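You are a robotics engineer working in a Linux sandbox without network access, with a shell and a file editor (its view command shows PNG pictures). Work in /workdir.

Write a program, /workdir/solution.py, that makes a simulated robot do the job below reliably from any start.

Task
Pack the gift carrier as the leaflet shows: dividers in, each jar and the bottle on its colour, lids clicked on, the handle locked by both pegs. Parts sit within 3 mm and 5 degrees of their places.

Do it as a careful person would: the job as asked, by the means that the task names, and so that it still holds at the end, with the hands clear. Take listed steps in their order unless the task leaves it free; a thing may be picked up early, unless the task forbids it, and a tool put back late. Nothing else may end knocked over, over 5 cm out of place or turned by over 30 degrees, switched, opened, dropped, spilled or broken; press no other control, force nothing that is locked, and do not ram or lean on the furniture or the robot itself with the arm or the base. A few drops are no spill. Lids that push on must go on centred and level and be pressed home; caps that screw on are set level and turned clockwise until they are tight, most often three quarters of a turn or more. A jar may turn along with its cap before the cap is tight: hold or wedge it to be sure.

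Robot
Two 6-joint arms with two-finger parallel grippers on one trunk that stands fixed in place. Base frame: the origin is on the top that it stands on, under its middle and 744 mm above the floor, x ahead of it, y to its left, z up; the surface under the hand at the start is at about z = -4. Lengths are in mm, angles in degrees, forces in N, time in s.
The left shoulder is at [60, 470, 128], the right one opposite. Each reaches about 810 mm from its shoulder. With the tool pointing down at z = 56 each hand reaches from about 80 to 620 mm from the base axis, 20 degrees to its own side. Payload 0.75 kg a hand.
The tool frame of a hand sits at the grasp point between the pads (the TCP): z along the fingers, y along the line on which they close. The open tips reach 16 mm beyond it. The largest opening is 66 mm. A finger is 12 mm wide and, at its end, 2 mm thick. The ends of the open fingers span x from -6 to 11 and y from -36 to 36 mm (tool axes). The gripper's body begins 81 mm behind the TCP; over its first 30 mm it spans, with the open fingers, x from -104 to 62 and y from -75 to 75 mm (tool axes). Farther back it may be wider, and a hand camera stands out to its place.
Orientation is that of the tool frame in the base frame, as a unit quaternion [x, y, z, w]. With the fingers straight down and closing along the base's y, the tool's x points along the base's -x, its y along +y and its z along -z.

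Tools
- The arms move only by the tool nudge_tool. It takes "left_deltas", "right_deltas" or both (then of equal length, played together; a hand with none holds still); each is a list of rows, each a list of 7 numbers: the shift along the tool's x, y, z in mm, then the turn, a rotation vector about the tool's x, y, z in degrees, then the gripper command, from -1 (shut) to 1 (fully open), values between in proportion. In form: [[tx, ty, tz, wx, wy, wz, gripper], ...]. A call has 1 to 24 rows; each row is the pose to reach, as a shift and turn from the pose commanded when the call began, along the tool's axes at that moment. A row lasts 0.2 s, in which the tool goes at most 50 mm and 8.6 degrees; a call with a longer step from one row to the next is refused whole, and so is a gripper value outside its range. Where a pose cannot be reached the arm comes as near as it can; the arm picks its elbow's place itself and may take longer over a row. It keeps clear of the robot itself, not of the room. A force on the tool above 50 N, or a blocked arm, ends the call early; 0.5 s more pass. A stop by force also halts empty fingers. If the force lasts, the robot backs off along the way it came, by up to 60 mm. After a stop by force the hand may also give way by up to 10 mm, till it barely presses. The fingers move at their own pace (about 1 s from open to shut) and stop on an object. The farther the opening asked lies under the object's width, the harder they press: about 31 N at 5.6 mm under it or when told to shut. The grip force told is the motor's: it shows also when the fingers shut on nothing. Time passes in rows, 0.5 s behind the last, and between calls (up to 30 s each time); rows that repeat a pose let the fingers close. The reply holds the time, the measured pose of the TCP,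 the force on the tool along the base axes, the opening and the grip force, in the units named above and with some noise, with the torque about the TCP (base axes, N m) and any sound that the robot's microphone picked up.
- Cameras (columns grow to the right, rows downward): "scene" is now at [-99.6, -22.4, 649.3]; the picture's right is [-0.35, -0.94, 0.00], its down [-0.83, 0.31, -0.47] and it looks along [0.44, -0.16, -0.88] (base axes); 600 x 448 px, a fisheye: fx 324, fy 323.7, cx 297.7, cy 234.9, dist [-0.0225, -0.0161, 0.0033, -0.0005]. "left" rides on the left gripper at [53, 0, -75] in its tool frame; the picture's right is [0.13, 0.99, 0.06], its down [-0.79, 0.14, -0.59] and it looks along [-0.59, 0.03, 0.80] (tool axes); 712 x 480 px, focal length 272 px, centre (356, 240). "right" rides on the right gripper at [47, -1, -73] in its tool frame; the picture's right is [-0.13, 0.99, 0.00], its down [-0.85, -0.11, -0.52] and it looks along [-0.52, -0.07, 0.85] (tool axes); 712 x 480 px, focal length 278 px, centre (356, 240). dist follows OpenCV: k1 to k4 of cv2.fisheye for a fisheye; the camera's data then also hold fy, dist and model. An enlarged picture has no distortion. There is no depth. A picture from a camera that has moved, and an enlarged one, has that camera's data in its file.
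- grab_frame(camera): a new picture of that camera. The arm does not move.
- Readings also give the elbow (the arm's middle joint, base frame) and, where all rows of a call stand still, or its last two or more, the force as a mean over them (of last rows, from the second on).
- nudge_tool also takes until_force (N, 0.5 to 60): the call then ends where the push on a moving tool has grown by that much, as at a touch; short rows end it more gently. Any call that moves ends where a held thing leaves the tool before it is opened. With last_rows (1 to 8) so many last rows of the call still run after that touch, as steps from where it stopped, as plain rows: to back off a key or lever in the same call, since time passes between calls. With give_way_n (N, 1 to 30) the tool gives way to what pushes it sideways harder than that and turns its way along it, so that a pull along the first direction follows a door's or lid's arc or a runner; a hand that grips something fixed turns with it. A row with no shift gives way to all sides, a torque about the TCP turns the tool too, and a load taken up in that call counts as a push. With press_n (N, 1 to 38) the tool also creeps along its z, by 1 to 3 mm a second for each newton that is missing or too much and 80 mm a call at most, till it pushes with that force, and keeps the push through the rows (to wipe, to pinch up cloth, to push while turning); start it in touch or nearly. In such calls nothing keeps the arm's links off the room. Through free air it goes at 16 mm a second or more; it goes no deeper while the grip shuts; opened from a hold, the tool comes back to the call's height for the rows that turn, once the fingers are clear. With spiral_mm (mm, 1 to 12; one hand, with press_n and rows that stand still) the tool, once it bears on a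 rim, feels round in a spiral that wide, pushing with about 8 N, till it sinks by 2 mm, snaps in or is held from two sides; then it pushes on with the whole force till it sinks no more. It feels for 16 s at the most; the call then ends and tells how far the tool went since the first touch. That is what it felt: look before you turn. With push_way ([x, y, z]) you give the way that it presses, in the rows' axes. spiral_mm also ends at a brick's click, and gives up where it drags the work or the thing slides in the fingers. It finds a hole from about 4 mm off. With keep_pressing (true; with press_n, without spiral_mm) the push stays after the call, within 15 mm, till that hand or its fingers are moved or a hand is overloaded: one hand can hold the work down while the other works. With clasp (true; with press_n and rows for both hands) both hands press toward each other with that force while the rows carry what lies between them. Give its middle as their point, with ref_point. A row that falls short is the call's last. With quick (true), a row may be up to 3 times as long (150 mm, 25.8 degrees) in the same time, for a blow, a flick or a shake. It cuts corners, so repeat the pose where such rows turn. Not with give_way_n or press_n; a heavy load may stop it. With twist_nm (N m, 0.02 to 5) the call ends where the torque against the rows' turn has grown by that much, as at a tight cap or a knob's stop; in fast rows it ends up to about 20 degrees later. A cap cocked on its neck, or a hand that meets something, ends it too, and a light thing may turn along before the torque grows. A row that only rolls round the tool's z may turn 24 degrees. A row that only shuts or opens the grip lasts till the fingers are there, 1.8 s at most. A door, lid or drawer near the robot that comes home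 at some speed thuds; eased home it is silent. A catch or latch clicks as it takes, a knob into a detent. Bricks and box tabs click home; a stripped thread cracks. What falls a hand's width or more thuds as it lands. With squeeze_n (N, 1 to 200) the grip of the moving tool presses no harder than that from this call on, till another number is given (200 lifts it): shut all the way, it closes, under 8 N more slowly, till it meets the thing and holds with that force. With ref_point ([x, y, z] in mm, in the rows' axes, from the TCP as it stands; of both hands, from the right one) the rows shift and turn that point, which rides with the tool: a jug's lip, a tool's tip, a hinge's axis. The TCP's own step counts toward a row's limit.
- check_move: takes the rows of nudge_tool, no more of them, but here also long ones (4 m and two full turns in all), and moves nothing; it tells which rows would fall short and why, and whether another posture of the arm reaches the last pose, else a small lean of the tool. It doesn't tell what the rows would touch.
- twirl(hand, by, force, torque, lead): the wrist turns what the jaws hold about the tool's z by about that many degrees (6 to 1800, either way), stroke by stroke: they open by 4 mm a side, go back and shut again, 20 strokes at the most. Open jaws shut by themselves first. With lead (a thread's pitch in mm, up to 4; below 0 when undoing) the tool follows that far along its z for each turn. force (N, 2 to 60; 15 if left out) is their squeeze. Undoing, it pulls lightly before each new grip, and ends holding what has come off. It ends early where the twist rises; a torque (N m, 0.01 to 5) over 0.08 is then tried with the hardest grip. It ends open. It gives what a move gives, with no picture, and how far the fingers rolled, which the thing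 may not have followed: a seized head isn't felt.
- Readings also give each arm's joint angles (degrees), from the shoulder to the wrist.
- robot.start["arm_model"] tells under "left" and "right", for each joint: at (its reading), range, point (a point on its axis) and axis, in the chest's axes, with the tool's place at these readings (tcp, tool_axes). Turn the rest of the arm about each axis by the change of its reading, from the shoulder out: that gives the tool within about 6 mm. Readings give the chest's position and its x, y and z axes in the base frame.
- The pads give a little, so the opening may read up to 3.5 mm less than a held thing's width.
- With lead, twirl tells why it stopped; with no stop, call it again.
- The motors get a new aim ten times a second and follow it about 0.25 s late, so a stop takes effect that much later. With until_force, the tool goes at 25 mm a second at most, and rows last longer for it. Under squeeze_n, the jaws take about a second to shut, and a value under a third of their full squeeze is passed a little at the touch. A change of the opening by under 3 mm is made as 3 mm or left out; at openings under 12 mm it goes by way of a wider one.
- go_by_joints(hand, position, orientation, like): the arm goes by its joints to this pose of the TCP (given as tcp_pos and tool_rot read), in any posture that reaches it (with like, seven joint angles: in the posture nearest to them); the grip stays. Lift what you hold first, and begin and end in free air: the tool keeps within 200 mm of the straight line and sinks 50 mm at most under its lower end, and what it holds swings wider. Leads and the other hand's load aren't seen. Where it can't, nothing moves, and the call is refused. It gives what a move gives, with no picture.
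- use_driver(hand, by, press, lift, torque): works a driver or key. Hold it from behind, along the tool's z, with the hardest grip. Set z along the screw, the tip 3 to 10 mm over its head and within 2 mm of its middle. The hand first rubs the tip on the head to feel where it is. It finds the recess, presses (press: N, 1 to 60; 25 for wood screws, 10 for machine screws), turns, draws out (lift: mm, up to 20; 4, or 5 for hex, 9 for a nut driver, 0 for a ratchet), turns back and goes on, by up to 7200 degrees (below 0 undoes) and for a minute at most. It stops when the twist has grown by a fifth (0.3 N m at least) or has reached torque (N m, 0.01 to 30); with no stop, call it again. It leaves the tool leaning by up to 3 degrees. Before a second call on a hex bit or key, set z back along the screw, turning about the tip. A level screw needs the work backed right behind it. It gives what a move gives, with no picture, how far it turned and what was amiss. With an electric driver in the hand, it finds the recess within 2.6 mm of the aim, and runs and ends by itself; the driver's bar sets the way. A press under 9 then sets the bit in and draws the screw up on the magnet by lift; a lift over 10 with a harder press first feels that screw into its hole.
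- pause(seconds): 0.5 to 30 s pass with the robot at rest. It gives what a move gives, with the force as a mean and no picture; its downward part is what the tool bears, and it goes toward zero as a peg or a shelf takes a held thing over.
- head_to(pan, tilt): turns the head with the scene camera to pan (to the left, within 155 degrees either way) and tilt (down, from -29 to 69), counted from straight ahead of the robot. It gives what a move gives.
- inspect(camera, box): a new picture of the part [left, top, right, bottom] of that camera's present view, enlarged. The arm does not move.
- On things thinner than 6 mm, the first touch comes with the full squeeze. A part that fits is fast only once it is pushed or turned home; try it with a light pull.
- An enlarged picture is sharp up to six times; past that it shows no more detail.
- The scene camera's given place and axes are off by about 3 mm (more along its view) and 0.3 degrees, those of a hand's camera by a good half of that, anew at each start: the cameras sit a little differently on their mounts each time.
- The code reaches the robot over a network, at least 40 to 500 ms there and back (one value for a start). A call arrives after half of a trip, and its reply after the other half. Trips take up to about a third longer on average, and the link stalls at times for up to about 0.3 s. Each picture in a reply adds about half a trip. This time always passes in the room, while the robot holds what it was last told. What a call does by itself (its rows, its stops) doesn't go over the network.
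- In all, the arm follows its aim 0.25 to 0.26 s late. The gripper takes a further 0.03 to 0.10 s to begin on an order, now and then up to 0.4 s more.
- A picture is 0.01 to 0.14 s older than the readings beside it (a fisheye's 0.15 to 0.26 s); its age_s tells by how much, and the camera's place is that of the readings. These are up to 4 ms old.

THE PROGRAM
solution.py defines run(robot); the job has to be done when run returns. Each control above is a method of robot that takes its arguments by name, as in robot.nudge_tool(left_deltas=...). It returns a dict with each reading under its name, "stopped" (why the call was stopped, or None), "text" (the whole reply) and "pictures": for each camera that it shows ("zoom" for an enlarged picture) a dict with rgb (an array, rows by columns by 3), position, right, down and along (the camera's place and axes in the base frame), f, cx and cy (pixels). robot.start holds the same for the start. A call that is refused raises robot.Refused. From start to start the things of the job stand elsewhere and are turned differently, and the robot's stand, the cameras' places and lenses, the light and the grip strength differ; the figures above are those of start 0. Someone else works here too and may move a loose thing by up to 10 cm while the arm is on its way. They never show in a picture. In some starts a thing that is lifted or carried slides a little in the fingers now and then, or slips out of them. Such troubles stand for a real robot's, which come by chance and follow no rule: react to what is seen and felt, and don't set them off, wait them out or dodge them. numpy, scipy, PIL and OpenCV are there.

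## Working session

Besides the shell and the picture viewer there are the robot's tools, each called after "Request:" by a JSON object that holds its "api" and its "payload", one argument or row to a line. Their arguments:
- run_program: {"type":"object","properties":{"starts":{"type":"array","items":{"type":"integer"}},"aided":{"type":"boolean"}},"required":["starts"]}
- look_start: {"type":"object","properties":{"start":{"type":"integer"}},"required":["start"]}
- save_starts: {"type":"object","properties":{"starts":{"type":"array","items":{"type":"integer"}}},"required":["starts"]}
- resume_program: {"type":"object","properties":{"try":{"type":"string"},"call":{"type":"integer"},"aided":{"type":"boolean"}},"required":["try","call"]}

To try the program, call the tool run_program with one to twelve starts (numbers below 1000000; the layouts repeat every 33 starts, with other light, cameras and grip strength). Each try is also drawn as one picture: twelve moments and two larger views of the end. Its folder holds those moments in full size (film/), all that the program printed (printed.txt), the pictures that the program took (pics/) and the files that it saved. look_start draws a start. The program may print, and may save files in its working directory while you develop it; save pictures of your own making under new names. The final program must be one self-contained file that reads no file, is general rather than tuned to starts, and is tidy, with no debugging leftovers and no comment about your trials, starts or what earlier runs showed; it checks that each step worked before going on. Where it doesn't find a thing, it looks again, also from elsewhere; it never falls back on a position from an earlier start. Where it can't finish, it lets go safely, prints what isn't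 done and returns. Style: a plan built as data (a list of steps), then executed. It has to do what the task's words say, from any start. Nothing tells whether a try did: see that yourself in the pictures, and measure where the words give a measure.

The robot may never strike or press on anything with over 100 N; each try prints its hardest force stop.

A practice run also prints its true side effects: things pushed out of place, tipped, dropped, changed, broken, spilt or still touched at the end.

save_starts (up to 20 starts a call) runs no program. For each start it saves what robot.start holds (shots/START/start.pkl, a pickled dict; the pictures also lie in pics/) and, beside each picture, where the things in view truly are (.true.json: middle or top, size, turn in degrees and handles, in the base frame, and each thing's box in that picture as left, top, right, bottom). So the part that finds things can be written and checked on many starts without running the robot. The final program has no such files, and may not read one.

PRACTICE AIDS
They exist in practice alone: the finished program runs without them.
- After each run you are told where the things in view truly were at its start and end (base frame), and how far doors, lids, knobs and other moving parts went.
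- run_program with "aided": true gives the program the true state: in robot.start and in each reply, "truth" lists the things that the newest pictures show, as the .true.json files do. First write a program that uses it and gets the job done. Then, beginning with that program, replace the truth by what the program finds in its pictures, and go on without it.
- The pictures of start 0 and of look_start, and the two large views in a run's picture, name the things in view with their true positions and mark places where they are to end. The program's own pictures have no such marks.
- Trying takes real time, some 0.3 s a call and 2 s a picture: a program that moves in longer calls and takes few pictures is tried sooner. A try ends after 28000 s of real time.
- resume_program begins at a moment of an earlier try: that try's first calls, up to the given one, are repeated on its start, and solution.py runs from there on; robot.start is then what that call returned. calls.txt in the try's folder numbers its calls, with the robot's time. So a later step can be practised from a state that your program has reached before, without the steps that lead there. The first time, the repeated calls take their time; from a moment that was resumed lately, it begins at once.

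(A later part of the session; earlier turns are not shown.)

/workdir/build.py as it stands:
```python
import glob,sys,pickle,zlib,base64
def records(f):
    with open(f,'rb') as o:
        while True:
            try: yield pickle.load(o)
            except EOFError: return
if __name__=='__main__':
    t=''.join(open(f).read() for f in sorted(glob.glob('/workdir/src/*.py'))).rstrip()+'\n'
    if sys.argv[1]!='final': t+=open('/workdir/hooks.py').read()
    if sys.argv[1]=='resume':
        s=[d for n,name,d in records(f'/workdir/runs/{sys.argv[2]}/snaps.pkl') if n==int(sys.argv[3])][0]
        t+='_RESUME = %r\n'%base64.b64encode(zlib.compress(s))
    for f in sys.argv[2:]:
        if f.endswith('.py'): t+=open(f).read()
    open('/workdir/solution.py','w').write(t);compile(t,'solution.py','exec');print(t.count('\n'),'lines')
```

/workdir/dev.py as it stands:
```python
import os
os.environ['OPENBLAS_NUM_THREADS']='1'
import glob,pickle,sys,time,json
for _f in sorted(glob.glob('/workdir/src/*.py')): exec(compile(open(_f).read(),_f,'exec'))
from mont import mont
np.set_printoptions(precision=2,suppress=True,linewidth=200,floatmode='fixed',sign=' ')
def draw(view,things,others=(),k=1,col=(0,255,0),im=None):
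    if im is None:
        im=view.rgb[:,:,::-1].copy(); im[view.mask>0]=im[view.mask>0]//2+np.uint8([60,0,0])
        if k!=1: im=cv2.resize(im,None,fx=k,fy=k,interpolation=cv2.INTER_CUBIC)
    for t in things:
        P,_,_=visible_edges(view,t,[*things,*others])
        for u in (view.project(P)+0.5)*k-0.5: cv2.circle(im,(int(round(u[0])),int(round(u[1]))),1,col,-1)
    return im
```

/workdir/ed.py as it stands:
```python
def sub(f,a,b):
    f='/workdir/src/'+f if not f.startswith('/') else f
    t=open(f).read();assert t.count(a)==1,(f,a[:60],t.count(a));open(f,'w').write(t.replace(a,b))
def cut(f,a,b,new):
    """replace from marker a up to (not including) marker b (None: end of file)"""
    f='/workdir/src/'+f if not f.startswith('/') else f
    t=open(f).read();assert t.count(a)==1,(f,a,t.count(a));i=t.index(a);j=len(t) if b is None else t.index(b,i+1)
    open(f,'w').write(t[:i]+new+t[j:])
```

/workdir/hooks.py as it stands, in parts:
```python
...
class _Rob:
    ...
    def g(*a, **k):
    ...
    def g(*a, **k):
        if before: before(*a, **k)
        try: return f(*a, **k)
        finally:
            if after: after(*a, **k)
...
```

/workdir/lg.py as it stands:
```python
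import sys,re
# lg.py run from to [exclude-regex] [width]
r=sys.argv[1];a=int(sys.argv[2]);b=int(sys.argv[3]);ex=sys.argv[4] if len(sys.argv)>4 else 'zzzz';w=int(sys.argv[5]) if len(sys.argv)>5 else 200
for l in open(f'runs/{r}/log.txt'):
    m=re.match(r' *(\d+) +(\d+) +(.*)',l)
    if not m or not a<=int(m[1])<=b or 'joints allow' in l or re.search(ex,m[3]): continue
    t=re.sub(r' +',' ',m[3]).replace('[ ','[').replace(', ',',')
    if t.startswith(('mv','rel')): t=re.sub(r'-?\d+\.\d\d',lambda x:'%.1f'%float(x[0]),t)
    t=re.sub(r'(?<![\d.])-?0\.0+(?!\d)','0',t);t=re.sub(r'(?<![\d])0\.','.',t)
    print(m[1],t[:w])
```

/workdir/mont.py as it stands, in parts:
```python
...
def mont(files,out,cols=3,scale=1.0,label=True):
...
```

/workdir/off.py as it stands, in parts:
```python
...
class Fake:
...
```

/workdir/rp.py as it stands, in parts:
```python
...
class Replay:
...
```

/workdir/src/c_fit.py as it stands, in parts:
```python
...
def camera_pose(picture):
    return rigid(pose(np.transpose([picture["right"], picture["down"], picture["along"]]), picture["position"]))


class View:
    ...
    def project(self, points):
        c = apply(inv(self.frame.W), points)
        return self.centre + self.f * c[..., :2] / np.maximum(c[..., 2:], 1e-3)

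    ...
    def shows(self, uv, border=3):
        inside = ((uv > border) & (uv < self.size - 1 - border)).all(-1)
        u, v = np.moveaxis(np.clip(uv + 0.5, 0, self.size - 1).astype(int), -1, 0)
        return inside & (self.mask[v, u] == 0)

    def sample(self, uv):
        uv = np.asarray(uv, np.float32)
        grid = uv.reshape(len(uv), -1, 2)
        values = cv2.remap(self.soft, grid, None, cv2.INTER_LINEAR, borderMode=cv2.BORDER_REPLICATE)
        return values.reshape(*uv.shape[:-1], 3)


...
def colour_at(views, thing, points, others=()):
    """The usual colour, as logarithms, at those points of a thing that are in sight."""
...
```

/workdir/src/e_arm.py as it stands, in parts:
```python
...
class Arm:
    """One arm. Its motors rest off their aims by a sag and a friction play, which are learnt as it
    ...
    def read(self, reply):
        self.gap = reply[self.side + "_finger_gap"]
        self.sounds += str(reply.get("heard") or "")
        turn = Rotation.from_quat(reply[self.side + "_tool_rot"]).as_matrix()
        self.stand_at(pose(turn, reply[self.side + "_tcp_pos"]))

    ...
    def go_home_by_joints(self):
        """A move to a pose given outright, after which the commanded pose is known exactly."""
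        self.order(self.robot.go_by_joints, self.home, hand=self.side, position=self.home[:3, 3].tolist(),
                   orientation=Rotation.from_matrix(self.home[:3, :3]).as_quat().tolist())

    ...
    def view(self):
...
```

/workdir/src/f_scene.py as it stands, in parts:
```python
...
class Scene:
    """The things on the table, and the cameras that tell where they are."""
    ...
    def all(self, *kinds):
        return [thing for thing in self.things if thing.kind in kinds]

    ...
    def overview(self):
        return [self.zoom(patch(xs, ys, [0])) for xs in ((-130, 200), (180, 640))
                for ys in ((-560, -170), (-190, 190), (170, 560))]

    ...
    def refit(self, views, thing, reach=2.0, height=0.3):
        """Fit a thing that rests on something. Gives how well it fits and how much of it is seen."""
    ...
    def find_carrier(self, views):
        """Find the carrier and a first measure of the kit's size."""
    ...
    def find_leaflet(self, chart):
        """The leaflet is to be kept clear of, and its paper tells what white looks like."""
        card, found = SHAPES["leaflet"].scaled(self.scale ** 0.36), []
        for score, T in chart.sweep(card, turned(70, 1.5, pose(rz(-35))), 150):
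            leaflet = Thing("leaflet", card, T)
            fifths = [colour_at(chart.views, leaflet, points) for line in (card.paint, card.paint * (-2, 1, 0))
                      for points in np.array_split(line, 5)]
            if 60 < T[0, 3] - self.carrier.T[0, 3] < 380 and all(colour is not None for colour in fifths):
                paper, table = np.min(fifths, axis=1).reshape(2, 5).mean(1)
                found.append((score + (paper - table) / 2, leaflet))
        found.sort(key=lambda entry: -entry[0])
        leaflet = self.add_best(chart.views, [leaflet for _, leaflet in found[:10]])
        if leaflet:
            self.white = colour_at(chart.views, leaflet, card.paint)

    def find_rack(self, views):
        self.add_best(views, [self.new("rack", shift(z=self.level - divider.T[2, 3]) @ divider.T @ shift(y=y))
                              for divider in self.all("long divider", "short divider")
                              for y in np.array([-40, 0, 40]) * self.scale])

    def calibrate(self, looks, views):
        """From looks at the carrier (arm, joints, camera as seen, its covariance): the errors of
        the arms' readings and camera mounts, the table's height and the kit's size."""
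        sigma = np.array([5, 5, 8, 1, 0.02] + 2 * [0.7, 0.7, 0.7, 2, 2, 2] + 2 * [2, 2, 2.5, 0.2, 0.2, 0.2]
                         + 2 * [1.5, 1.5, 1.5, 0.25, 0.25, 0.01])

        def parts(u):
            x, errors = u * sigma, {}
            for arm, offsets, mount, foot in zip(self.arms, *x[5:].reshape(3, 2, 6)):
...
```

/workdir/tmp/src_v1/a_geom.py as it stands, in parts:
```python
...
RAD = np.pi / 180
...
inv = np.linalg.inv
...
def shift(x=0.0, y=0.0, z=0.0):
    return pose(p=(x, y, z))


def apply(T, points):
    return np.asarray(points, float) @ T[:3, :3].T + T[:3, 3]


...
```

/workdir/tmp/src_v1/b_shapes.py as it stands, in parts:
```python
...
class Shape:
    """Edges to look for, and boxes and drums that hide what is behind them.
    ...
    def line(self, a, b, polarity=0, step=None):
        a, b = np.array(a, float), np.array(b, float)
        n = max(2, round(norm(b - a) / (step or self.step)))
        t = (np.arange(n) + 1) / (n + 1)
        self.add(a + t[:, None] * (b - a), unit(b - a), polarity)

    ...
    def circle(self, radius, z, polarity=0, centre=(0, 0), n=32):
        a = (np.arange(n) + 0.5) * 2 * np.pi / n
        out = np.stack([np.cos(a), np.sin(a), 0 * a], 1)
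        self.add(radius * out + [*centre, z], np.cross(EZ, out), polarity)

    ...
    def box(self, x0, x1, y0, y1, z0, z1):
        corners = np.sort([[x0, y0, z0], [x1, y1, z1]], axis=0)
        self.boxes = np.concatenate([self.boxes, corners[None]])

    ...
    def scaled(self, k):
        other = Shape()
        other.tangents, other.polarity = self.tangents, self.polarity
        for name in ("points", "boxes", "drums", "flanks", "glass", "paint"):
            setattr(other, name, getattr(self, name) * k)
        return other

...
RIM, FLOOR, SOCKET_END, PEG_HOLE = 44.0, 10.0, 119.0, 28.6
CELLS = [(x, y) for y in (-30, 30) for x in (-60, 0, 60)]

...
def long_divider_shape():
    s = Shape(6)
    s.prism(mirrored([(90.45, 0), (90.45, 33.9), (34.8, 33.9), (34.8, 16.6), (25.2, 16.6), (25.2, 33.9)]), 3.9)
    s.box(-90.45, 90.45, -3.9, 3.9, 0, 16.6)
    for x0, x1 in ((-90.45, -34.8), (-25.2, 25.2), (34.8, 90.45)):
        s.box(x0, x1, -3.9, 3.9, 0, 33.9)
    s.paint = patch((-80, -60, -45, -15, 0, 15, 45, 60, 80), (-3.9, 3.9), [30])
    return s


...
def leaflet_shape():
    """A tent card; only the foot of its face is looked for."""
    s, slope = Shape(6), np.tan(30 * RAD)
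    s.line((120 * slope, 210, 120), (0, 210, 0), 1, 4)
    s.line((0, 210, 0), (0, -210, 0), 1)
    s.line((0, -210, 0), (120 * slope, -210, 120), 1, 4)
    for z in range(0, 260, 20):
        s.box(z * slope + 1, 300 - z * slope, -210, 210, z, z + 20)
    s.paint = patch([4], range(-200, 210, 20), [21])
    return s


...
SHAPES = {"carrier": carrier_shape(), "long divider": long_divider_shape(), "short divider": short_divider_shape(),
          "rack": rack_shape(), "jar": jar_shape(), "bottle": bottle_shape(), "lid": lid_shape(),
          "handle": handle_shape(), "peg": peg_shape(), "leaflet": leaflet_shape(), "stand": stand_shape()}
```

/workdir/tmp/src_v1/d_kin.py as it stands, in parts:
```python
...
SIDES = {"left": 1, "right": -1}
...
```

```bash
cd /workdir && cat > t31.py <<'EOF'
from off import *
ims=[]
for n in map(int,sys.argv[1:]):
    r=Fake(n);arms=[Arm(r,s) for s in SIDES]
    for a in arms: a.go_home_by_joints()
    sc=Scene(r,arms);V=sc.overview();sc.find_carrier(V)
    L=sc.all('leaflet')[0];print(n,L.T[:2,3],sc.refit(V,L))
    lens=sc.fisheye;c=apply(inv(camera_pose(lens)),apply(L.W,L.shape.points));ac=np.hypot(c[:,:1],c[:,1:2]);an=np.arctan2(ac,c[:,2:]);an*=np.polyval([*lens["dist"][::-1],1],an**2)
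    im=lens['rgb'][:,:,::-1].copy()
    for u in (lens["cx"],lens["cy"])+an*c[:,:2]/ac*(lens["f"],lens["fy"]): cv2.circle(im,(int(u[0]),int(u[1])),1,(0,0,255),-1)
    ims.append(im[20:220,140:460])
mont(ims,'tmp/m.png',4)
EOF
python3 t31.py 3 10 1 13
```

```text
3 [ 501.23 -160.19] (np.float64(0.6873176655742574), np.float64(1.0))
10 [ 505.91   65.49] (np.float64(0.6939889043035348), np.float64(1.0))
1 [514.54 -35.15] (np.float64(0.6425337115524986), np.float64(1.0))
13 [530.86 -27.18] (np.float64(0.7535451687076097), np.float64(1.0))
```

View /workdir/tmp/m.png

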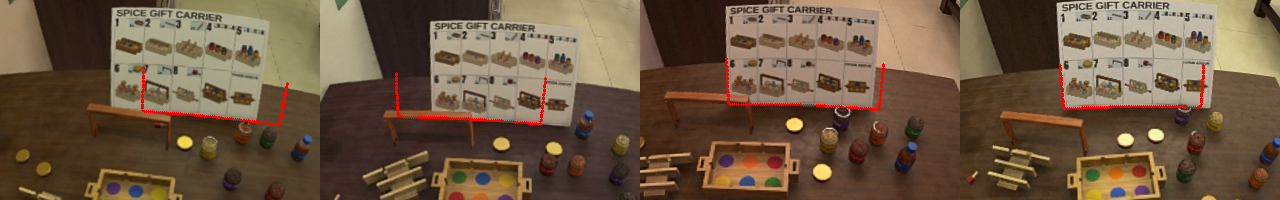

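```bash
cd /workdir && python3 - <<'EOF'
from ed import *
sub('f_scene.py','card, found = SHAPES["leaflet"].scaled(self.scale ** 0.36), []','card, found = SHAPES["leaflet"], []')
sub('f_scene.py','''        if leaflet:
            self.white = colour_at(chart.views, leaflet, card.paint)
''','''        if leaflet:
            self.size_leaflet(chart.views, leaflet)
            self.white = colour_at(chart.views, leaflet, card.paint)

    @staticmethod
    def size_leaflet(views, leaflet):
        """Make the leaflet as wide as the bright stretch along its foot."""
        ys, zs = np.arange(-400, 400, 4), range(6, 70, 4)
        face = apply(leaflet.W, [(z * CARD_SLOPE, y, z) for y in ys for z in zs])
        light = np.max([view.sample(view.project(face)).min(1) * view.shows(view.project(face)) for view in views], 0)
        light = np.percentile(light.reshape(len(ys), -1), 85, axis=1)
        paper = np.cumsum(np.where(light > 0.7 * np.median(light[abs(ys) < 130]), 1, -1))
        right, left = ys[ys < 0][paper[ys < 0].argmin()], ys[ys > 0][paper[ys > 0].argmax()]
        leaflet.T = leaflet.T @ shift(y=(left + right) / 2 + 2)
        leaflet.shape = leaflet.shape.scaled(np.clip((left - right) / 420, 0.9, 1.15))
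''')
sub('b_shapes.py','''    s, slope = Shape(6), np.tan(30 * RAD)
    s.line((120 * slope, 210, 120), (0, 210, 0), 1, 4)
    s.line((0, 210, 0), (0, -210, 0), 1)
    s.line((0, -210, 0), (120 * slope, -210, 120), 1, 4)
    for z in range(0, 260, 20):
        s.box(z * slope + 1, 300 - z * slope, -210, 210, z, z + 20)
''','''    s = Shape(6)
    s.line((120 * CARD_SLOPE, 210, 120), (0, 210, 0), 1, 4)
    s.line((0, 210, 0), (0, -210, 0), 1)
    s.line((0, -210, 0), (120 * CARD_SLOPE, -210, 120), 1, 4)
    for z in range(0, 260, 20):
        s.box(z * CARD_SLOPE + 1, 300 - z * CARD_SLOPE, -210, 210, z, z + 20)
''')
sub('b_shapes.py','CELLS = [','CARD_SLOPE = np.tan(30 * RAD)\nCELLS = [')
EOF
sed -i 's/print(n,L.T\[:2,3\],sc.refit(V,L))/print(n,L.T[:2,3],L.shape.bounds()[1,1].round(),end="; ")/' t31.py; python3 t31.py 1 2 3 4 5 6 8 9 10 11 12 13
```

```text
1 [515.00 -24.28] 198.0; 2 [ 422.72 -130.79] 189.0; 3 [508.76 -76.60] 212.0; 4 [ 517.19 -104.37] 210.0; 5 [522.69 -27.86] 206.0; 6 [415.42  -0.42] 202.0; 8 [549.78 -73.87] 202.0; 9 [506.44 -11.90] 196.0; 10 [497.40 -27.50] 198.0; 11 [507.92 -71.53] 238.0; 12 [ 531.23 -117.93] 216.0; 13 [531.32 -42.58] 224.0; 
```

View /workdir/tmp/m.png

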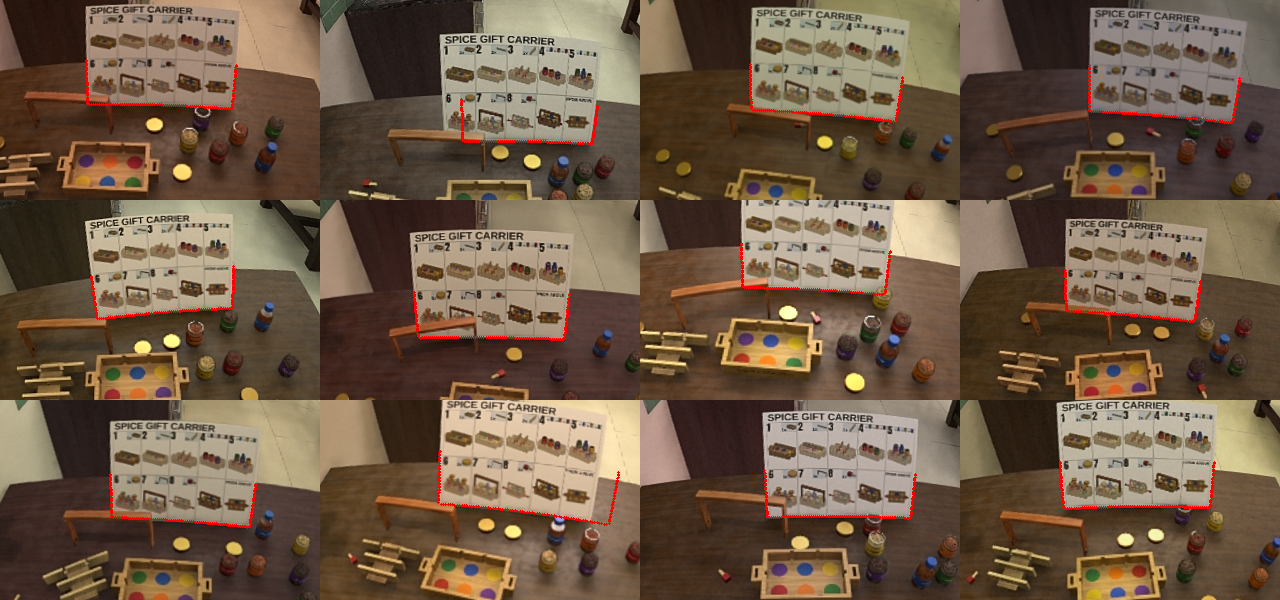

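```bash
cd /workdir && python3 - <<'EOF'
from ed import *
cut('f_scene.py','''        """Make the leaflet as wide as''','    def find_rack','''        """Make the leaflet as wide as the stretch between the two edges of its paper."""
        ys, zs = np.arange(-400, 400, 2), range(6, 120, 4)
        face = apply(leaflet.W, [(z * CARD_SLOPE, y, z) for y in ys for z in zs])
        light = np.max([view.sample(view.project(face)).min(1) * view.shows(view.project(face)) for view in views], 0)
        light = ndimage.grey_closing(np.log(light + 12).reshape(len(ys), -1), (5, 1))
        step = np.clip(np.roll(light, -3, axis=0) - np.roll(light, 3, axis=0), -0.5, 0.5).mean(1)
        edges = (step - step[:, None]) * (abs(ys[:, None] - ys - 420) < 45)
        left, right = ys[list(np.unravel_index(edges.argmax(), edges.shape))]
        leaflet.T = leaflet.T @ shift(y=(left + right) / 2)
        leaflet.shape = leaflet.shape.scaled((left - right) / 420)

''')
EOF
python3 t31.py 1 2 3 4 5 6 8 9 10 11 12 13
```

```text
1 [514.89 -27.27] 199.0; 2 [ 422.70 -105.79] 213.0; 3 [508.49 -79.59] 211.0; 4 [ 517.02 -106.36] 208.0; 5 [522.92 -29.85] 206.0; 6 [ 415.43    0.58] 207.0; 8 [549.78 -73.87] 198.0; 9 [506.55 -10.91] 201.0; 10 [497.58 -25.50] 200.0; 11 [511.29 -48.78] 213.0; 12 [ 531.26 -118.93] 215.0; 13 [531.41 -46.58] 224.0; 
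```

```bash
cd /workdir && cat > lint.py <<'EOF'
import dis,builtins,glob,types,re
src=''.join(open(f).read() for f in sorted(glob.glob('/workdir/src/*.py')));code=compile(src,'s','exec');g={};exec(code,g)
def walk(c):
    for i in dis.get_instructions(c):
        if i.opname in('LOAD_GLOBAL',) and i.argval not in g and not hasattr(builtins,i.argval): print('undefined',i.argval,'in',c.co_name)
    for k in c.co_consts:
        if isinstance(k,types.CodeType): walk(k)
walk(code)
for n in set(re.findall(r'def (\w+)',src))|{k for k in g if k.isupper()}:
    if len(re.findall(r'\b'+n+r'\b',src))<2 and n not in('run',): print('unused',n)
for o,cls in(('scene','Scene'),('arm','Arm')):
    for a in set(re.findall(r'\b'+o+r'\.(\w+)',src)):
        if not hasattr(g[cls],a) and 'self.'+a not in src: print('no attr',o,a)
for i,l in enumerate(src.split('\n')):
    if len(l)>120: print('long',i+1,len(l),l.strip()[:40])
EOF
python3 lint.py; python3 build.py dev
```

```text
unused rx
unused lean
long 658 125 middles = [TABLE[0] + (i, j) + cell / 2 
long 1341 121 poses.append(pose(rz(s * turn) @ A[:3, :
2014 lines
```

Request:
{"api": "run_program", "payload": {
  "starts": [0,2,5,6,7,11],
  "aided": true
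}}

```text
start 0: the program ran to its end; ended at 763 s after 547 calls; force stops 0; side effects: none; picture: runs/014_start0/film.png
truly, at the start (base frame, mm): gift carrier middle [211.0, -16.0, 17.0], turned -93.0 degrees; long divider middle [268.0, 279.0, 16.0], turned 70.0 degrees; short divider middle [231.0, 292.0, 16.0], turned 71.0 degrees; short divider middle [195.0, 306.0, 16.0], turned -111.0 degrees; star anise jar middle [299.0, -139.0, 26.0], turned -97.0 degrees; cinnamon jar middle [398.0, -411.0, 26.0], turned -76.0 degrees; clove jar middle [320.0, -195.0, 26.0], turned -51.0 degrees; cardamom jar middle [336.0, -359.0, 26.0], turned -23.0 degrees; coriander jar middle [343.0, -289.0, 26.0], turned -42.0 degrees; fish sauce bottle middle [424.0, -223.0, 42.0], turned -48.0 degrees; carrying handle middle [378.0, 134.0, 57.0], turned -98.0 degrees; locking peg middle [133.0, 255.0, 4.0], turned 108.0 degrees; locking peg middle [365.0, 312.0, 4.0], turned 64.0 degrees; jar lid middle [89.0, -142.0, 3.0], turned -64.0 degrees; jar lid middle [233.0, -222.0, 3.0], turned 32.0 degrees; jar lid middle [220.0, -282.0, 3.0], turned 111.0 degrees
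truly, at the end (base frame, mm): gift carrier middle [212.0, -28.0, 17.0], turned -93.0 degrees; long divider middle [212.0, -27.0, 22.0], turned 87.0 degrees; short divider middle [211.0, -57.0, 22.0], turned 177.0 degrees; short divider middle [214.0, 2.0, 22.0], turned -3.0 degrees; star anise jar middle [186.0, 33.0, 36.0], turned -73.0 degrees; cinnamon jar middle [184.0, -26.0, 36.0], turned -53.0 degrees; clove jar middle [180.0, -86.0, 36.0], turned -69.0 degrees; cardamom jar middle [245.0, 29.0, 36.0], turned 7.0 degrees; coriander jar middle [239.0, -88.0, 36.0], turned 45.0 degrees; fish sauce bottle middle [241.0, -30.0, 52.0], turned -35.0 degrees; carrying handle middle [213.0, -27.0, 65.0], turned -93.0 degrees; locking peg middle [207.0, -143.0, 23.0], turned -93.0 degrees; locking peg middle [218.0, 88.0, 23.0], turned 87.0 degrees; jar lid middle [186.0, 33.0, 63.0], turned -83.0 degrees; jar lid middle [184.0, -26.0, 63.0], turned 14.0 degrees; jar lid middle [239.0, -88.0, 63.0], turned 123.0 degrees
jar 3: the jar is not where it was seen
The carrier is packed and its handle is locked.
calls 547 cpu 66

start 2: the program ran to its end; ended at 754 s after 560 calls; force stops 0; side effects: none; picture: runs/014_start2/film.png
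truly, at the start (base frame, mm): gift carrier middle [204.0, -13.0, 20.0], turned -90.0 degrees; long divider middle [230.0, 261.0, 18.0], turned 80.0 degrees; short divider middle [188.0, 268.0, 18.0], turned 80.0 degrees; short divider middle [120.0, 284.0, 14.0], turned 81.0 degrees; star anise jar middle [327.0, -330.0, 29.0], turned -99.0 degrees; cinnamon jar middle [220.0, -179.0, 29.0], turned -167.0 degrees; clove jar middle [171.0, -360.0, 29.0], turned -109.0 degrees; cardamom jar middle [300.0, -260.0, 29.0], turned -100.0 degrees; coriander jar middle [238.0, -250.0, 29.0], turned 45.0 degrees; fish sauce bottle middle [297.0, -191.0, 46.0], turned -114.0 degrees; carrying handle middle [349.0, 116.0, 63.0], turned -95.0 degrees; locking peg middle [8.0, -148.0, 5.0], turned -156.0 degrees; locking peg middle [287.0, 309.0, 5.0], turned 84.0 degrees; jar lid middle [0.0, 343.0, 4.0], turned 117.0 degrees; jar lid middle [75.0, -238.0, 4.0], turned -100.0 degrees; jar lid middle [-74.0, -262.0, 4.0], turned -176.0 degrees
truly, at the end (base frame, mm): gift carrier middle [204.0, -13.0, 20.0], turned -90.0 degrees; long divider middle [204.0, -13.0, 25.0], turned 89.0 degrees; short divider middle [203.0, -45.0, 25.0], turned 179.0 degrees; short divider middle [204.0, 19.0, 25.0], turned 0.0 degrees; star anise jar middle [172.0, 50.0, 40.0], turned -126.0 degrees; cinnamon jar middle [172.0, -13.0, 40.0], turned 118.0 degrees; clove jar middle [171.0, -77.0, 40.0], turned -61.0 degrees; cardamom jar middle [214.0, 392.0, 29.0], turned 50.0 degrees; coriander jar middle [235.0, -78.0, 40.0], turned 75.0 degrees; fish sauce bottle middle [235.0, -14.0, 57.0], turned -114.0 degrees; carrying handle middle [349.0, 116.0, 63.0], turned -95.0 degrees; locking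 peg middle [8.0, -148.0, 5.0], turned -156.0 degrees; locking peg middle [287.0, 309.0, 5.0], turned 84.0 degrees; jar lid middle [214.0, 392.0, 59.0], turned -153.0 degrees; jar lid middle [172.0, -13.0, 69.0], turned -71.0 degrees; jar lid middle [235.0, -78.0, 69.0], turned 107.0 degrees
short divider 1: the short divider does not go home
jar 1: the jar does not go home
lid 5: the jar is not to be seen in the fingers
lid 5: the jar is not where it was seen
lid 5: no lid for it is to be seen
lid 5: no lid for it is to be seen
lid 5: no lid for it is to be seen
lid 5: no lid for it is to be seen
Not done: lid 5, check of the cells, handle, peg 1, peg 2, last check
calls 560 cpu 68

start 5: the program ran to its end; ended at 755 s after 360 calls; force stops 0; side effects: none; picture: runs/014_start5/film.png
truly, at the start (base frame, mm): gift carrier middle [271.0, 44.0, 15.0], turned -87.0 degrees; long divider middle [311.0, 274.0, 14.0], turned 93.0 degrees; short divider middle [269.0, 272.0, 14.0], turned 93.0 degrees; short divider middle [228.0, 270.0, 14.0], turned 93.0 degrees; star anise jar middle [321.0, -198.0, 24.0], turned -74.0 degrees; cinnamon jar middle [410.0, -105.0, 24.0], turned -74.0 degrees; clove jar middle [319.0, -358.0, 24.0], turned 88.0 degrees; cardamom jar middle [464.0, -207.0, 24.0], turned -114.0 degrees; coriander jar middle [305.0, -125.0, 24.0], turned 22.0 degrees; fish sauce bottle middle [476.0, -316.0, 41.0], turned -32.0 degrees; carrying handle middle [377.0, 231.0, 58.0], turned -92.0 degrees; locking peg middle [208.0, -170.0, 0.0], turned 130.0 degrees; locking peg middle [216.0, -294.0, 0.0], turned 111.0 degrees; jar lid middle [111.0, 326.0, 0.0], turned 5.0 degrees; jar lid middle [237.0, -236.0, 0.0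], turned 62.0 degrees; jar lid middle [186.0, 381.0, 0.0], turned -71.0 degrees
truly, at the end (base frame, mm): gift carrier middle [271.0, 43.0, 15.0], turned -87.0 degrees; long divider middle [271.0, 43.0, 20.0], turned 93.0 degrees; short divider middle [272.0, 12.0, 20.0], turned -177.0 degrees; short divider middle [269.0, 75.0, 20.0], turned -177.0 degrees; star anise jar middle [237.0, 104.0, 35.0], turned -87.0 degrees; cinnamon jar middle [239.0, 42.0, 35.0], turned -43.0 degrees; clove jar middle [242.0, -19.0, 35.0], turned 105.0 degrees; cardamom jar middle [464.0, -207.0, 24.0], turned -114.0 degrees; coriander jar middle [336.0, -151.0, 15.0], turned 33.0 degrees; fish sauce bottle middle [476.0, -316.0, 41.0], turned -32.0 degrees; carrying handle middle [481.0, 391.0, 58.0], turned -44.0 degrees; locking peg middle [208.0, -170.0, 0.0], turned 130.0 degrees; locking peg middle [216.0, -294.0, 0.0], turned 111.0 degrees; jar lid middle [111.0, 326.0, 0.0], turned 5.0 degrees; jar lid middle [237.0, -236.0, 0.0], turned 62.0 degrees; jar lid middle [186.0, 381.0, 0.0], turned -71.0 degrees
jar 4: the right arm was stopped: stopped in row 7 (right hand): the held thing left the tool; the commanded pose is now the measured one
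jar 4: the jar has left the fingers
jar 4: no jar for it is to be seen
jar 4: no jar for it is to be seen
jar 4: no jar for it is to be seen
jar 4: no jar for it is to be seen
Not done: jar 4, jar 5, bottle, lid 1, lid 2, lid 3, lid 4, lid 5, check of the cells, handle, peg 1, peg 2, last check
calls 360 cpu 66

start 6: the program ran to its end; ended at 609 s after 398 calls; force stops 0; side effects: gift sauce was dropped, not set down; picture: runs/014_start6/film.png
truly, at the start (base frame, mm): gift carrier middle [183.0, 8.0, 15.0], turned -97.0 degrees; long divider middle [119.0, 263.0, 14.0], turned 80.0 degrees; short divider middle [82.0, 270.0, 14.0], turned 80.0 degrees; short divider middle [46.0, 277.0, 14.0], turned 80.0 degrees; star anise jar middle [206.0, -184.0, 24.0], turned -91.0 degrees; cinnamon jar middle [169.0, -250.0, 24.0], turned -155.0 degrees; cardamom jar middle [327.0, -386.0, 24.0], turned -111.0 degrees; clove jar middle [294.0, -168.0, 24.0], turned -101.0 degrees; coriander jar middle [207.0, -382.0, 24.0], turned 81.0 degrees; fish sauce bottle middle [371.0, -298.0, 38.0], turned 175.0 degrees; carrying handle middle [365.0, 138.0, 53.0], turned -81.0 degrees; locking peg middle [292.0, -18.0, 2.0], turned -63.0 degrees; locking peg middle [137.0, -139.0, 2.0], turned 112.0 degrees; jar lid middle [24.0, -153.0, 2.0], turned -102.0 degrees; jar lid middle [221.0, 384.0, 2.0], turned 23.0 degrees; jar lid middle [23.0, -272.0, 2.0], turned -73.0 degrees
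truly, at the end (base frame, mm): gift carrier middle [183.0, 7.0, 15.0], turned -97.0 degrees; long divider middle [183.0, 7.0, 20.0], turned 83.0 degrees; short divider middle [180.0, -21.0, 20.0], turned 173.0 degrees; short divider middle [186.0, 35.0, 20.0], turned 173.0 degrees; star anise jar middle [163.0, 66.0, 33.0], turned -22.0 degrees; cinnamon jar middle [155.0, 10.0, 33.0], turned -177.0 degrees; cardamom jar middle [150.0, -44.0, 33.0], turned -104.0 degrees; clove jar middle [218.0, 60.0, 33.0], turned -138.0 degrees; coriander jar middle [205.0, -51.0, 33.0], turned 119.0 degrees; fish sauce bottle middle [283.0, -240.0, 14.0], turned -92.0 degrees; carrying handle middle [365.0, 138.0, 53.0], turned -81.0 degrees; locking peg middle [292.0, -18.0, 2.0], turned -63.0 degrees; locking peg middle [137.0, -139.0, 2.0], turned 112.0 degrees; jar lid middle [24.0, -153.0, 2.0], turned -102.0 degrees; jar lid middle [221.0, 384.0, 2.0], turned 23.0 degrees; jar lid middle [23.0, -272.0, 2.0], turned -73.0 degrees
jar 3: jar 3 is 2.7 mm and 0.0 degrees off its place
bottle: the right arm was stopped: stopped in row 10 (right hand): the held thing left the tool; the commanded pose is now the measured one
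bottle: the bottle has left the fingers
bottle: no bottle for it is to be seen
bottle: no bottle for it is to be seen
bottle: no bottle for it is to be seen
bottle: no bottle for it is to be seen
Not done: bottle, lid 1, lid 2, lid 3, lid 4, lid 5, check of the cells, handle, peg 1, peg 2, last check
calls 398 cpu 68

start 7: the program ran to its end; ended at 1232 s after 788 calls; force stops 0; side effects: none; picture: runs/014_start7/film.png
truly, at the start (base frame, mm): gift carrier middle [261.0, -2.0, 11.0], turned -93.0 degrees; long divider middle [233.0, 274.0, 10.0], turned 54.0 degrees; short divider middle [203.0, 296.0, 10.0], turned 54.0 degrees; short divider middle [173.0, 317.0, 10.0], turned 54.0 degrees; star anise jar middle [345.0, -402.0, 19.0], turned 146.0 degrees; cinnamon jar middle [314.0, -230.0, 19.0], turned -133.0 degrees; clove jar middle [279.0, -320.0, 19.0], turned -20.0 degrees; cardamom jar middle [469.0, -202.0, 19.0], turned -11.0 degrees; coriander jar middle [367.0, -202.0, 19.0], turned -170.0 degrees; fish sauce bottle middle [445.0, -329.0, 34.0], turned -74.0 degrees; carrying handle middle [397.0, 128.0, 49.0], turned -88.0 degrees; locking peg middle [154.0, -222.0, -2.0], turned -78.0 degrees; locking peg middle [453.0, -136.0, -2.0], turned -80.0 degrees; jar lid middle [258.0, 476.0, -2.0], turned -107.0 degrees; jar lid middle [224.0, -219.0, -2.0], turned 162.0 degrees; jar lid middle [114.0, -278.0, -2.0], turned -58.0 degrees
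truly, at the end (base frame, mm): 
jar 3: the jar does not go home
jar 5: the jar does not go home
jar 5: the jar does not go home
jar 5: the jar does not go home
lid 2: jar 2 is 2.5 mm and 0.0 degrees off its place
lid 5: the lid does not click
lid 5: the lid is not where it was seen
lid 5: the lid is not where it was seen
lid 5: the lid is not where it was seen
lid 5: the lid is not where it was seen
lid 5: the lid does not click
Not done: lid 5, check of the cells, handle, peg 1, peg 2, last check
calls 788 cpu 80

start 11: the program ran to its end; ended at 1195 s after 765 calls; force stops 0; side effects: none; picture: runs/014_start11/film.png
truly, at the start (base frame, mm): gift carrier middle [286.0, 71.0, 11.0], turned -104.0 degrees; long divider middle [374.0, 271.0, 10.0], turned 73.0 degrees; short divider middle [338.0, 282.0, 10.0], turned 73.0 degrees; short divider middle [302.0, 293.0, 10.0], turned 73.0 degrees; star anise jar middle [361.0, -352.0, 19.0], turned -158.0 degrees; cinnamon jar middle [390.0, -231.0, 19.0], turned 120.0 degrees; clove jar middle [320.0, -217.0, 19.0], turned -68.0 degrees; cardamom jar middle [206.0, -345.0, 19.0], turned 170.0 degrees; coriander jar middle [326.0, -118.0, 19.0], turned 110.0 degrees; fish sauce bottle middle [410.0, -147.0, 34.0], turned 71.0 degrees; carrying handle middle [440.0, 203.0, 49.0], turned -104.0 degrees; locking peg middle [200.0, 297.0, -2.0], turned -30.0 degrees; locking peg middle [361.0, 387.0, -2.0], turned -135.0 degrees; jar lid middle [178.0, -102.0, -3.0], turned -76.0 degrees; jar lid middle [145.0, -176.0, -3.0], turned -169.0 degrees; jar lid middle [65.0, -214.0, -3.0], turned -62.0 degrees
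truly, at the end (base frame, mm): gift carrier middle [283.0, 66.0, 11.0], turned -105.0 degrees; long divider middle [284.0, 67.0, 16.0], turned 75.0 degrees; short divider middle [276.0, 39.0, 16.0], turned -15.0 degrees; short divider middle [291.0, 94.0, 16.0], turned -14.0 degrees; star anise jar middle [271.0, 128.0, 29.0], turned -127.0 degrees; cinnamon jar middle [257.0, 74.0, 29.0], turned 179.0 degrees; clove jar middle [242.0, 19.0, 29.0], turned -74.0 degrees; cardamom jar middle [325.0, 114.0, 29.0], turned 132.0 degrees; coriander jar middle [297.0, 6.0, 29.0], turned 109.0 degrees; fish sauce bottle middle [311.0, 60.0, 44.0], turned 131.0 degrees; carrying handle middle [283.0, 67.0, 57.0], turned -105.0 degrees; locking peg middle [200.0, 297.0, -2.0], turned -30.0 degrees; locking peg middle [255.0, -41.0, 16.0], turned -105.0 degrees; jar lid middle [242.0, 19.0, 55.0], turned -77.0 degrees; jar lid middle [297.0, 6.0, 55.0], turned 146.0 degrees; jar lid middle [325.0, 114.0, 55.0], turned -2.0 degrees
jar 1: the right arm was stopped: stopped in row 11 (right hand): the held thing left the tool; the commanded pose is now the measured one
jar 1: the jar has left the fingers
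jar 5: the right arm was stopped: stopped in row 5 (right hand): the held thing left the tool; the commanded pose is now the measured one
jar 5: the jar has left the fingers
peg 1: the peg is not where it was seen
peg 1: peg 1 is 1.7 mm and 5.6 degrees off its place
peg 1: the right hand finds no clear way
peg 1: peg 1 is 1.3 mm and 5.7 degrees off its place
peg 1: the right hand finds no clear way
peg 1: peg 1 is 1.5 mm and 6.1 degrees off its place
Not done: peg 1, peg 2, last check
calls 765 cpu 118
```

```bash
cd /workdir && cat > t32.py <<'EOF'
from rp import *
for run in sys.argv[1:]:
    R=Replay(run);print(run,'k',R.R[0][2]['truth'][0]['size'][0]/238 if R.R[0][2].get('truth') else '')
    for n,(name,k,r) in R.R.items():
        if r.get('stopped'):
            s='left' if 'left_deltas' in k else 'right'
            for m in range(n-3,n+2):
                nm,kk,rr=R.R[m]
                if s+'_deltas' in kk: print('  ',m,rr['t'],len(kk[s+'_deltas']),rr[s+'_tcp_pos'],'gap',rr[s+'_finger_gap'],'F',rr[s+'_grip_force'],rr.get('heard'),(rr['stopped'] or '')[:18])
            old={(t['name'],*t['centre']) for m in range(n) for t in R.R[m][2].get('truth') or []}
            new={(t['name'],*t['centre'],t['tilt']) for m in range(n,n+12) for t in R.R[m][2].get('truth') or [] if (t['name'],*t['centre']) not in old}
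            print('  ->',new)
    print(' grip',[(R.R[n][2][s+'_finger_gap'],R.R[n][2][s+'_grip_force']) for n in R.R for s in SIDES if n and R.R[n][1].get(s+'_deltas',[[0]*7])[0][6]==-1 and R.R[n-1][1].get(s+'_deltas',[[-1]*7])[0][6]>-1][:10])
EOF
python3 t32.py 014_start5 014_start6 014_start11 014_start0 014_start7
```

```text
014_start5 k 1.0420168067226891
   235 474.8 1 [302.1, -117.8, 48.7] gap 58.2 F 0.1 None 
   236 476.8 2 [300.9, -117.3, 48.2] gap 44.4 F 33.2 None 
   237 478.8 5 [300.6, -117.4, 76.8] gap 44.4 F 32.8 None 
   238 481.7 9 [303.5, -48.0, 114.8] gap 0.0 F 25.4 None stopped in row 7 (
   239 487.6 24 [346.5, -491.4, 275.6] gap 0.0 F 25.7 None 
  -> {('coriander jar', 336.0, -151.0, 15.0, 90)}
 grip [(24.2, 33.3), (7.1, 32.6), (7.1, 32.9), (7.4, 33.0), (44.4, 32.6), (44.6, 33.1), (44.4, 32.4), (44.4, 33.2)]
014_start6 k 0.9285714285714286
   274 411.0 1 [375.8, -296.7, 51.1] gap 52.7 F 0.1 None 
   275 412.4 2 [374.3, -297.2, 51.1] gap 39.1 F 32.7 None 
   276 414.1 6 [373.9, -297.4, 78.7] gap 39.1 F 33.1 None 
   277 417.2 24 [360.8, -213.9, 144.6] gap 0.0 F 17.8 thud stopped in row 10 
   278 421.3 17 [331.4, -502.3, 280.2] gap 0.0 F 17.7 None 
  -> {('fish sauce bottle', 283.0, -240.0, 14.0, 92)}
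 grip [(6.3, 33.4), (6.5, 32.8), (6.3, 33.4), (39.8, 33.2), (39.4, 32.6), (39.6, 33.3), (39.4, 32.8), (39.8, 32.7), (39.8, 33.2), (39.1, 32.7)]
014_start11 k 0.9411764705882353
   150 258.3 1 [323.1, -211.7, 40.1] gap 53.0 F 0.1 None 
   151 260.1 2 [323.8, -211.0, 40.0] gap 40.3 F 25.0 None 
   152 261.8 5 [323.8, -211.5, 68.3] gap 40.3 F 25.1 None 
   153 265.3 22 [270.6, -160.6, 105.2] gap 0.0 F 19.3 None stopped in row 11 
   154 270.0 20 [334.3, -504.4, 277.5] gap 0.0 F 18.4 None 
  -> {('clove jar', 278.0, -189.0, 19.0, 0)}
   273 442.1 5 [205.1, -349.7, 41.5] gap 53.0 F 0.1 None 
   274 443.6 2 [204.8, -349.2, 41.2] gap 40.6 F 24.8 None 
   275 445.5 6 [204.8, -350.1, 69.0] gap 40.6 F 24.7 None 
   276 447.7 24 [220.7, -333.0, 101.6] gap 0.0 F 19.2 None stopped in row 5 (
   277 452.2 19 [333.9, -506.9, 277.0] gap 0.0 F 19.4 None 
  -> {('cardamom jar', 200.0, -345.0, 19.0, 0)}
 grip [(21.7, 24.5), (6.5, 24.6), (6.8, 24.9), (6.8, 24.7), (40.3, 25.0), (40.0, 24.7), (40.3, 24.7), (40.6, 24.7), (40.0, 24.8), (40.6, 24.8)]
014_start0 k 0.9789915966386554
 grip [(6.6, 31.0), (7.0, 30.9), (7.0, 30.8), (41.3, 31.6), (41.7, 30.7), (41.3, 30.8), (41.7, 31.3), (41.3, 30.8), (41.3, 30.6), (42.5, 30.6)]
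014_start7 k 0.9243697478991597
 grip [(6.5, 21.8), (6.8, 21.9), (6.8, 22.0), (39.1, 21.8), (39.4, 22.6), (39.4, 22.1), (39.4, 21.5), (39.1, 21.5), (39.4, 21.6), (39.1, 22.7)]
```

```bash
cd /workdir && grep -h SETBACK runs/014_start2/log.txt | cut -c1-70 | head -4; grep -h SETBACK runs/014_start7/log.txt | cut -c1-70; python3 lg.py 014_start2 72 125 'fit|watch' 120
```

```text
 123   197    SETBACK the short divider does not go home
 221   331    SETBACK the jar does not go home
 518   721     SETBACK the jar is not to be seen in the fingers
 535   744      SETBACK the jar is not where it was seen
 204   355    SETBACK the jar does not go home
 302   498    SETBACK the jar does not go home
 350   568    SETBACK the jar does not go home
 397   638    SETBACK the jar does not go home
 531   829   SETBACK jar 2 is 2.5 mm and 0.0 degrees off its place
 662  1010    SETBACK the lid does not click
 680  1044      SETBACK the lid is not where it was seen
 699  1079     SETBACK the lid is not where it was seen
 718  1115     SETBACK the lid is not where it was seen
 737  1151     SETBACK the lid is not where it was seen
 777  1208    SETBACK the lid does not click
72 mv 6 [199.8 -17.6 73.7] miss [.1 -.9 1.1] [-.2 -.1 .1] gap 15.6
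74 >measure long divider@[199,-14,6] left
74 MEASURED long divider 1.0 .4 [.87 .48 .22] [.13 -.37 -.08] seat [0,0]
74 >perform short divider 1
74 >take left short divider@[185,267,-3] cost 8.1 tilt 12 seat q[-70,3,128,10,58,29]
75 mv 20 [178.3 228.3 64.4] miss [-.8 -.5 .7] [-.1 -.1 -.1] gap 20.7
75 >locate left short divider@[185,267,-3]
78 mv 3 [178.3 236.2 55.0] miss [.5 -.4 -.1] [.1 -.1 -.1] gap 20.7
79 mv 4 [178.3 236.2 32.4] miss [.8 .1 .3] [0 -.1 .1] gap 20.7
80 mv 1 [178.3 236.2 32.4] miss [.6 0 .2] [-.1 0 .2] gap 20.7
81 fingers 0 7.8
82 mv 5 [178.6 236.1 62.5] miss [.2 .7 -1.2] [.1 .3 .1] gap 7.8
82 >slot_in left
83 mv 19 [238.5 -46.9 89.4] miss [.4 1.3 12.4] [-.9 -.4 -.3] gap 7.8
85 rel [-2.2 1.0 60.4 3.6 .7 -.3] pads [-1.7 -.6 -.5 2.6 -.2 .5] fix [0 .3 -.3 0 -.1 0]
86 mv 8 [237.1 -46.6 80.2] miss [.9 -.7 -3.7] [0 .2 .3] gap 7.8
87 mv 2 [237.1 -46.6 80.2] miss [-.5 .9 -2.2] [.3 .2 .1] gap 7.8
88 mv 1 [237.1 -46.6 80.2] miss [.8 -1.7 1.2] [-.5 -.2 .1] gap 7.8
89 mv 1 [237.1 -46.6 80.2] miss [.1 -.7 .7] [-.1 -.1 0] gap 7.8
90 mv 5 [237.1 -46.6 71.2] miss [.4 -1.6 4.1] [-.7 -.2 .4] gap 7.8
92 rel [.5 .9 35.0 -1.8 -1.0 .1] pads [-1.4 -.4 -.7 .1 1.0 0] fix [.3 .2 -.5 .1 -.1 0]
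93 mv 3 [236.8 -46.4 86.1] miss [1.1 -1.3 -1.1] [0 -.1 .1] gap 7.8
94 mv 2 [236.7 -46.4 80.1] miss [0 -.9 -1.2] [-.2 .1 0] gap 7.8
95 mv 1 [236.7 -46.4 80.1] miss [-.1 .3 -.9] [-.1 .1 0] gap 7.8
96 mv 1 [236.7 -46.4 80.1] miss [-.1 .4 0] [.1 .1 0] gap 7.8
97 mv 5 [236.8 -46.4 71.1] miss [-1.5 -1.2 1.0] [-.1 -.1 .2] gap 7.8
99 rel [-1.0 1.5 27.9 0 4.2 .7] pads [-2.3 -.3 -.2 -.1 -3.0 -.6] fix [.4 .1 -.4 .1 -.1 0]
100 mv 11 [236.8 -46.5 41.6] miss [-2.2 -1.0 24.5] [-1.3 -.1 .3] gap 7.8
101 mv 2 [236.8 -46.5 40.6] miss [-2.1 -1.0 25.3] [-1.5 0 .3] gap 7.8 push [0 0 -4.0]
102 mv 2 [236.8 -46.4 70.2] miss [-.8 -.9 -.8] [0 .1 -.3] gap 7.8
103 mv 10 [236.5 -46.5 41.6] miss [0 -1.3 24.6] [-1.4 0 .2] gap 7.8
104 mv 2 [236.5 -46.5 40.6] miss [0 -1.3 25.6] [-1.4 0 .4] gap 7.8 push [0 0 -4.0]
105 mv 2 [236.8 -46.4 70.5] miss [-.4 0 -.1] [-.3 .1 .2] gap 7.8
106 mv 10 [237.7 -47.8 41.6] miss [-1.2 -.2 24.6] [-1.0 0 .4] gap 7.8
107 mv 2 [237.7 -47.8 40.6] miss [-1.3 -.1 25.4] [-1.3 -.1 .4] gap 7.8 push [0 0 -4.0]
108 mv 2 [236.8 -46.4 70.2] miss [0 .1 0] [-.2 0 .2] gap 7.8
109 mv 10 [235.9 -44.6 41.6] miss [-.2 -3.2 24.2] [-1.8 -.1 .6] gap 7.8
110 mv 2 [235.9 -44.6 40.6] miss [-.3 -3.2 25.2] [-2.0 -.2 .5] gap 7.8 push [0 0 -4.0]
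111 mv 2 [236.8 -46.4 70.1] miss [-1.2 -.1 -.1] [-.3 -.1 .4] gap 7.8
112 mv 10 [236.5 -43.0 41.6] miss [-2.0 -4.3 23.9] [-1.9 -.3 .3] gap 7.8
113 mv 2 [236.5 -43.0 40.6] miss [-2.0 -4.3 24.8] [-2.1 -.4 .3] gap 7.8 push [0 0 -4.0]
114 mv 2 [236.8 -46.4 69.8] miss [-.1 -.5 -.2] [-.2 -.2 .3] gap 7.8
115 mv 10 [236.0 -45.4 41.6] miss [.3 -2.4 24.1] [-1.4 0 .5] gap 7.8
116 mv 2 [236.0 -45.4 40.6] miss [.3 -2.4 25.0] [-1.9 -.1 .7] gap 7.8 push [0 0 -4.0]
117 mv 2 [236.8 -46.4 69.8] miss [-.8 0 .2] [.1 0 .2] gap 7.8
118 mv 10 [238.4 -47.1 41.6] miss [-2.6 -.6 24.0] [-1.4 -.1 .3] gap 7.8
119 mv 2 [238.4 -47.1 40.6] miss [-2.6 -.7 25.0] [-1.4 -.1 .4] gap 7.8 push [0 0 -4.0]
120 mv 2 [236.8 -46.4 69.8] miss [-.4 -.2 -.4] [-.2 0 .1] gap 7.8
121 mv 10 [235.8 -48.5 41.6] miss [-.5 .6 23.8] [-.8 -.1 .5] gap 7.8
122 mv 2 [235.8 -48.5 40.6] miss [-.5 .6 24.7] [-1.2 -.2 .5] gap 7.8 push [0 0 -4.0]
123 mv 2 [236.8 -46.4 69.5] miss [-.8 -.3 -.1] [-.2 -.1 0] gap 7.8
123 SETBACK the short divider does not go home
123 >recover
124 mv 6 [236.0 -46.7 84.4] miss [.3 -.5 .2] [-.2 -.2 -.1] gap 7.8
```

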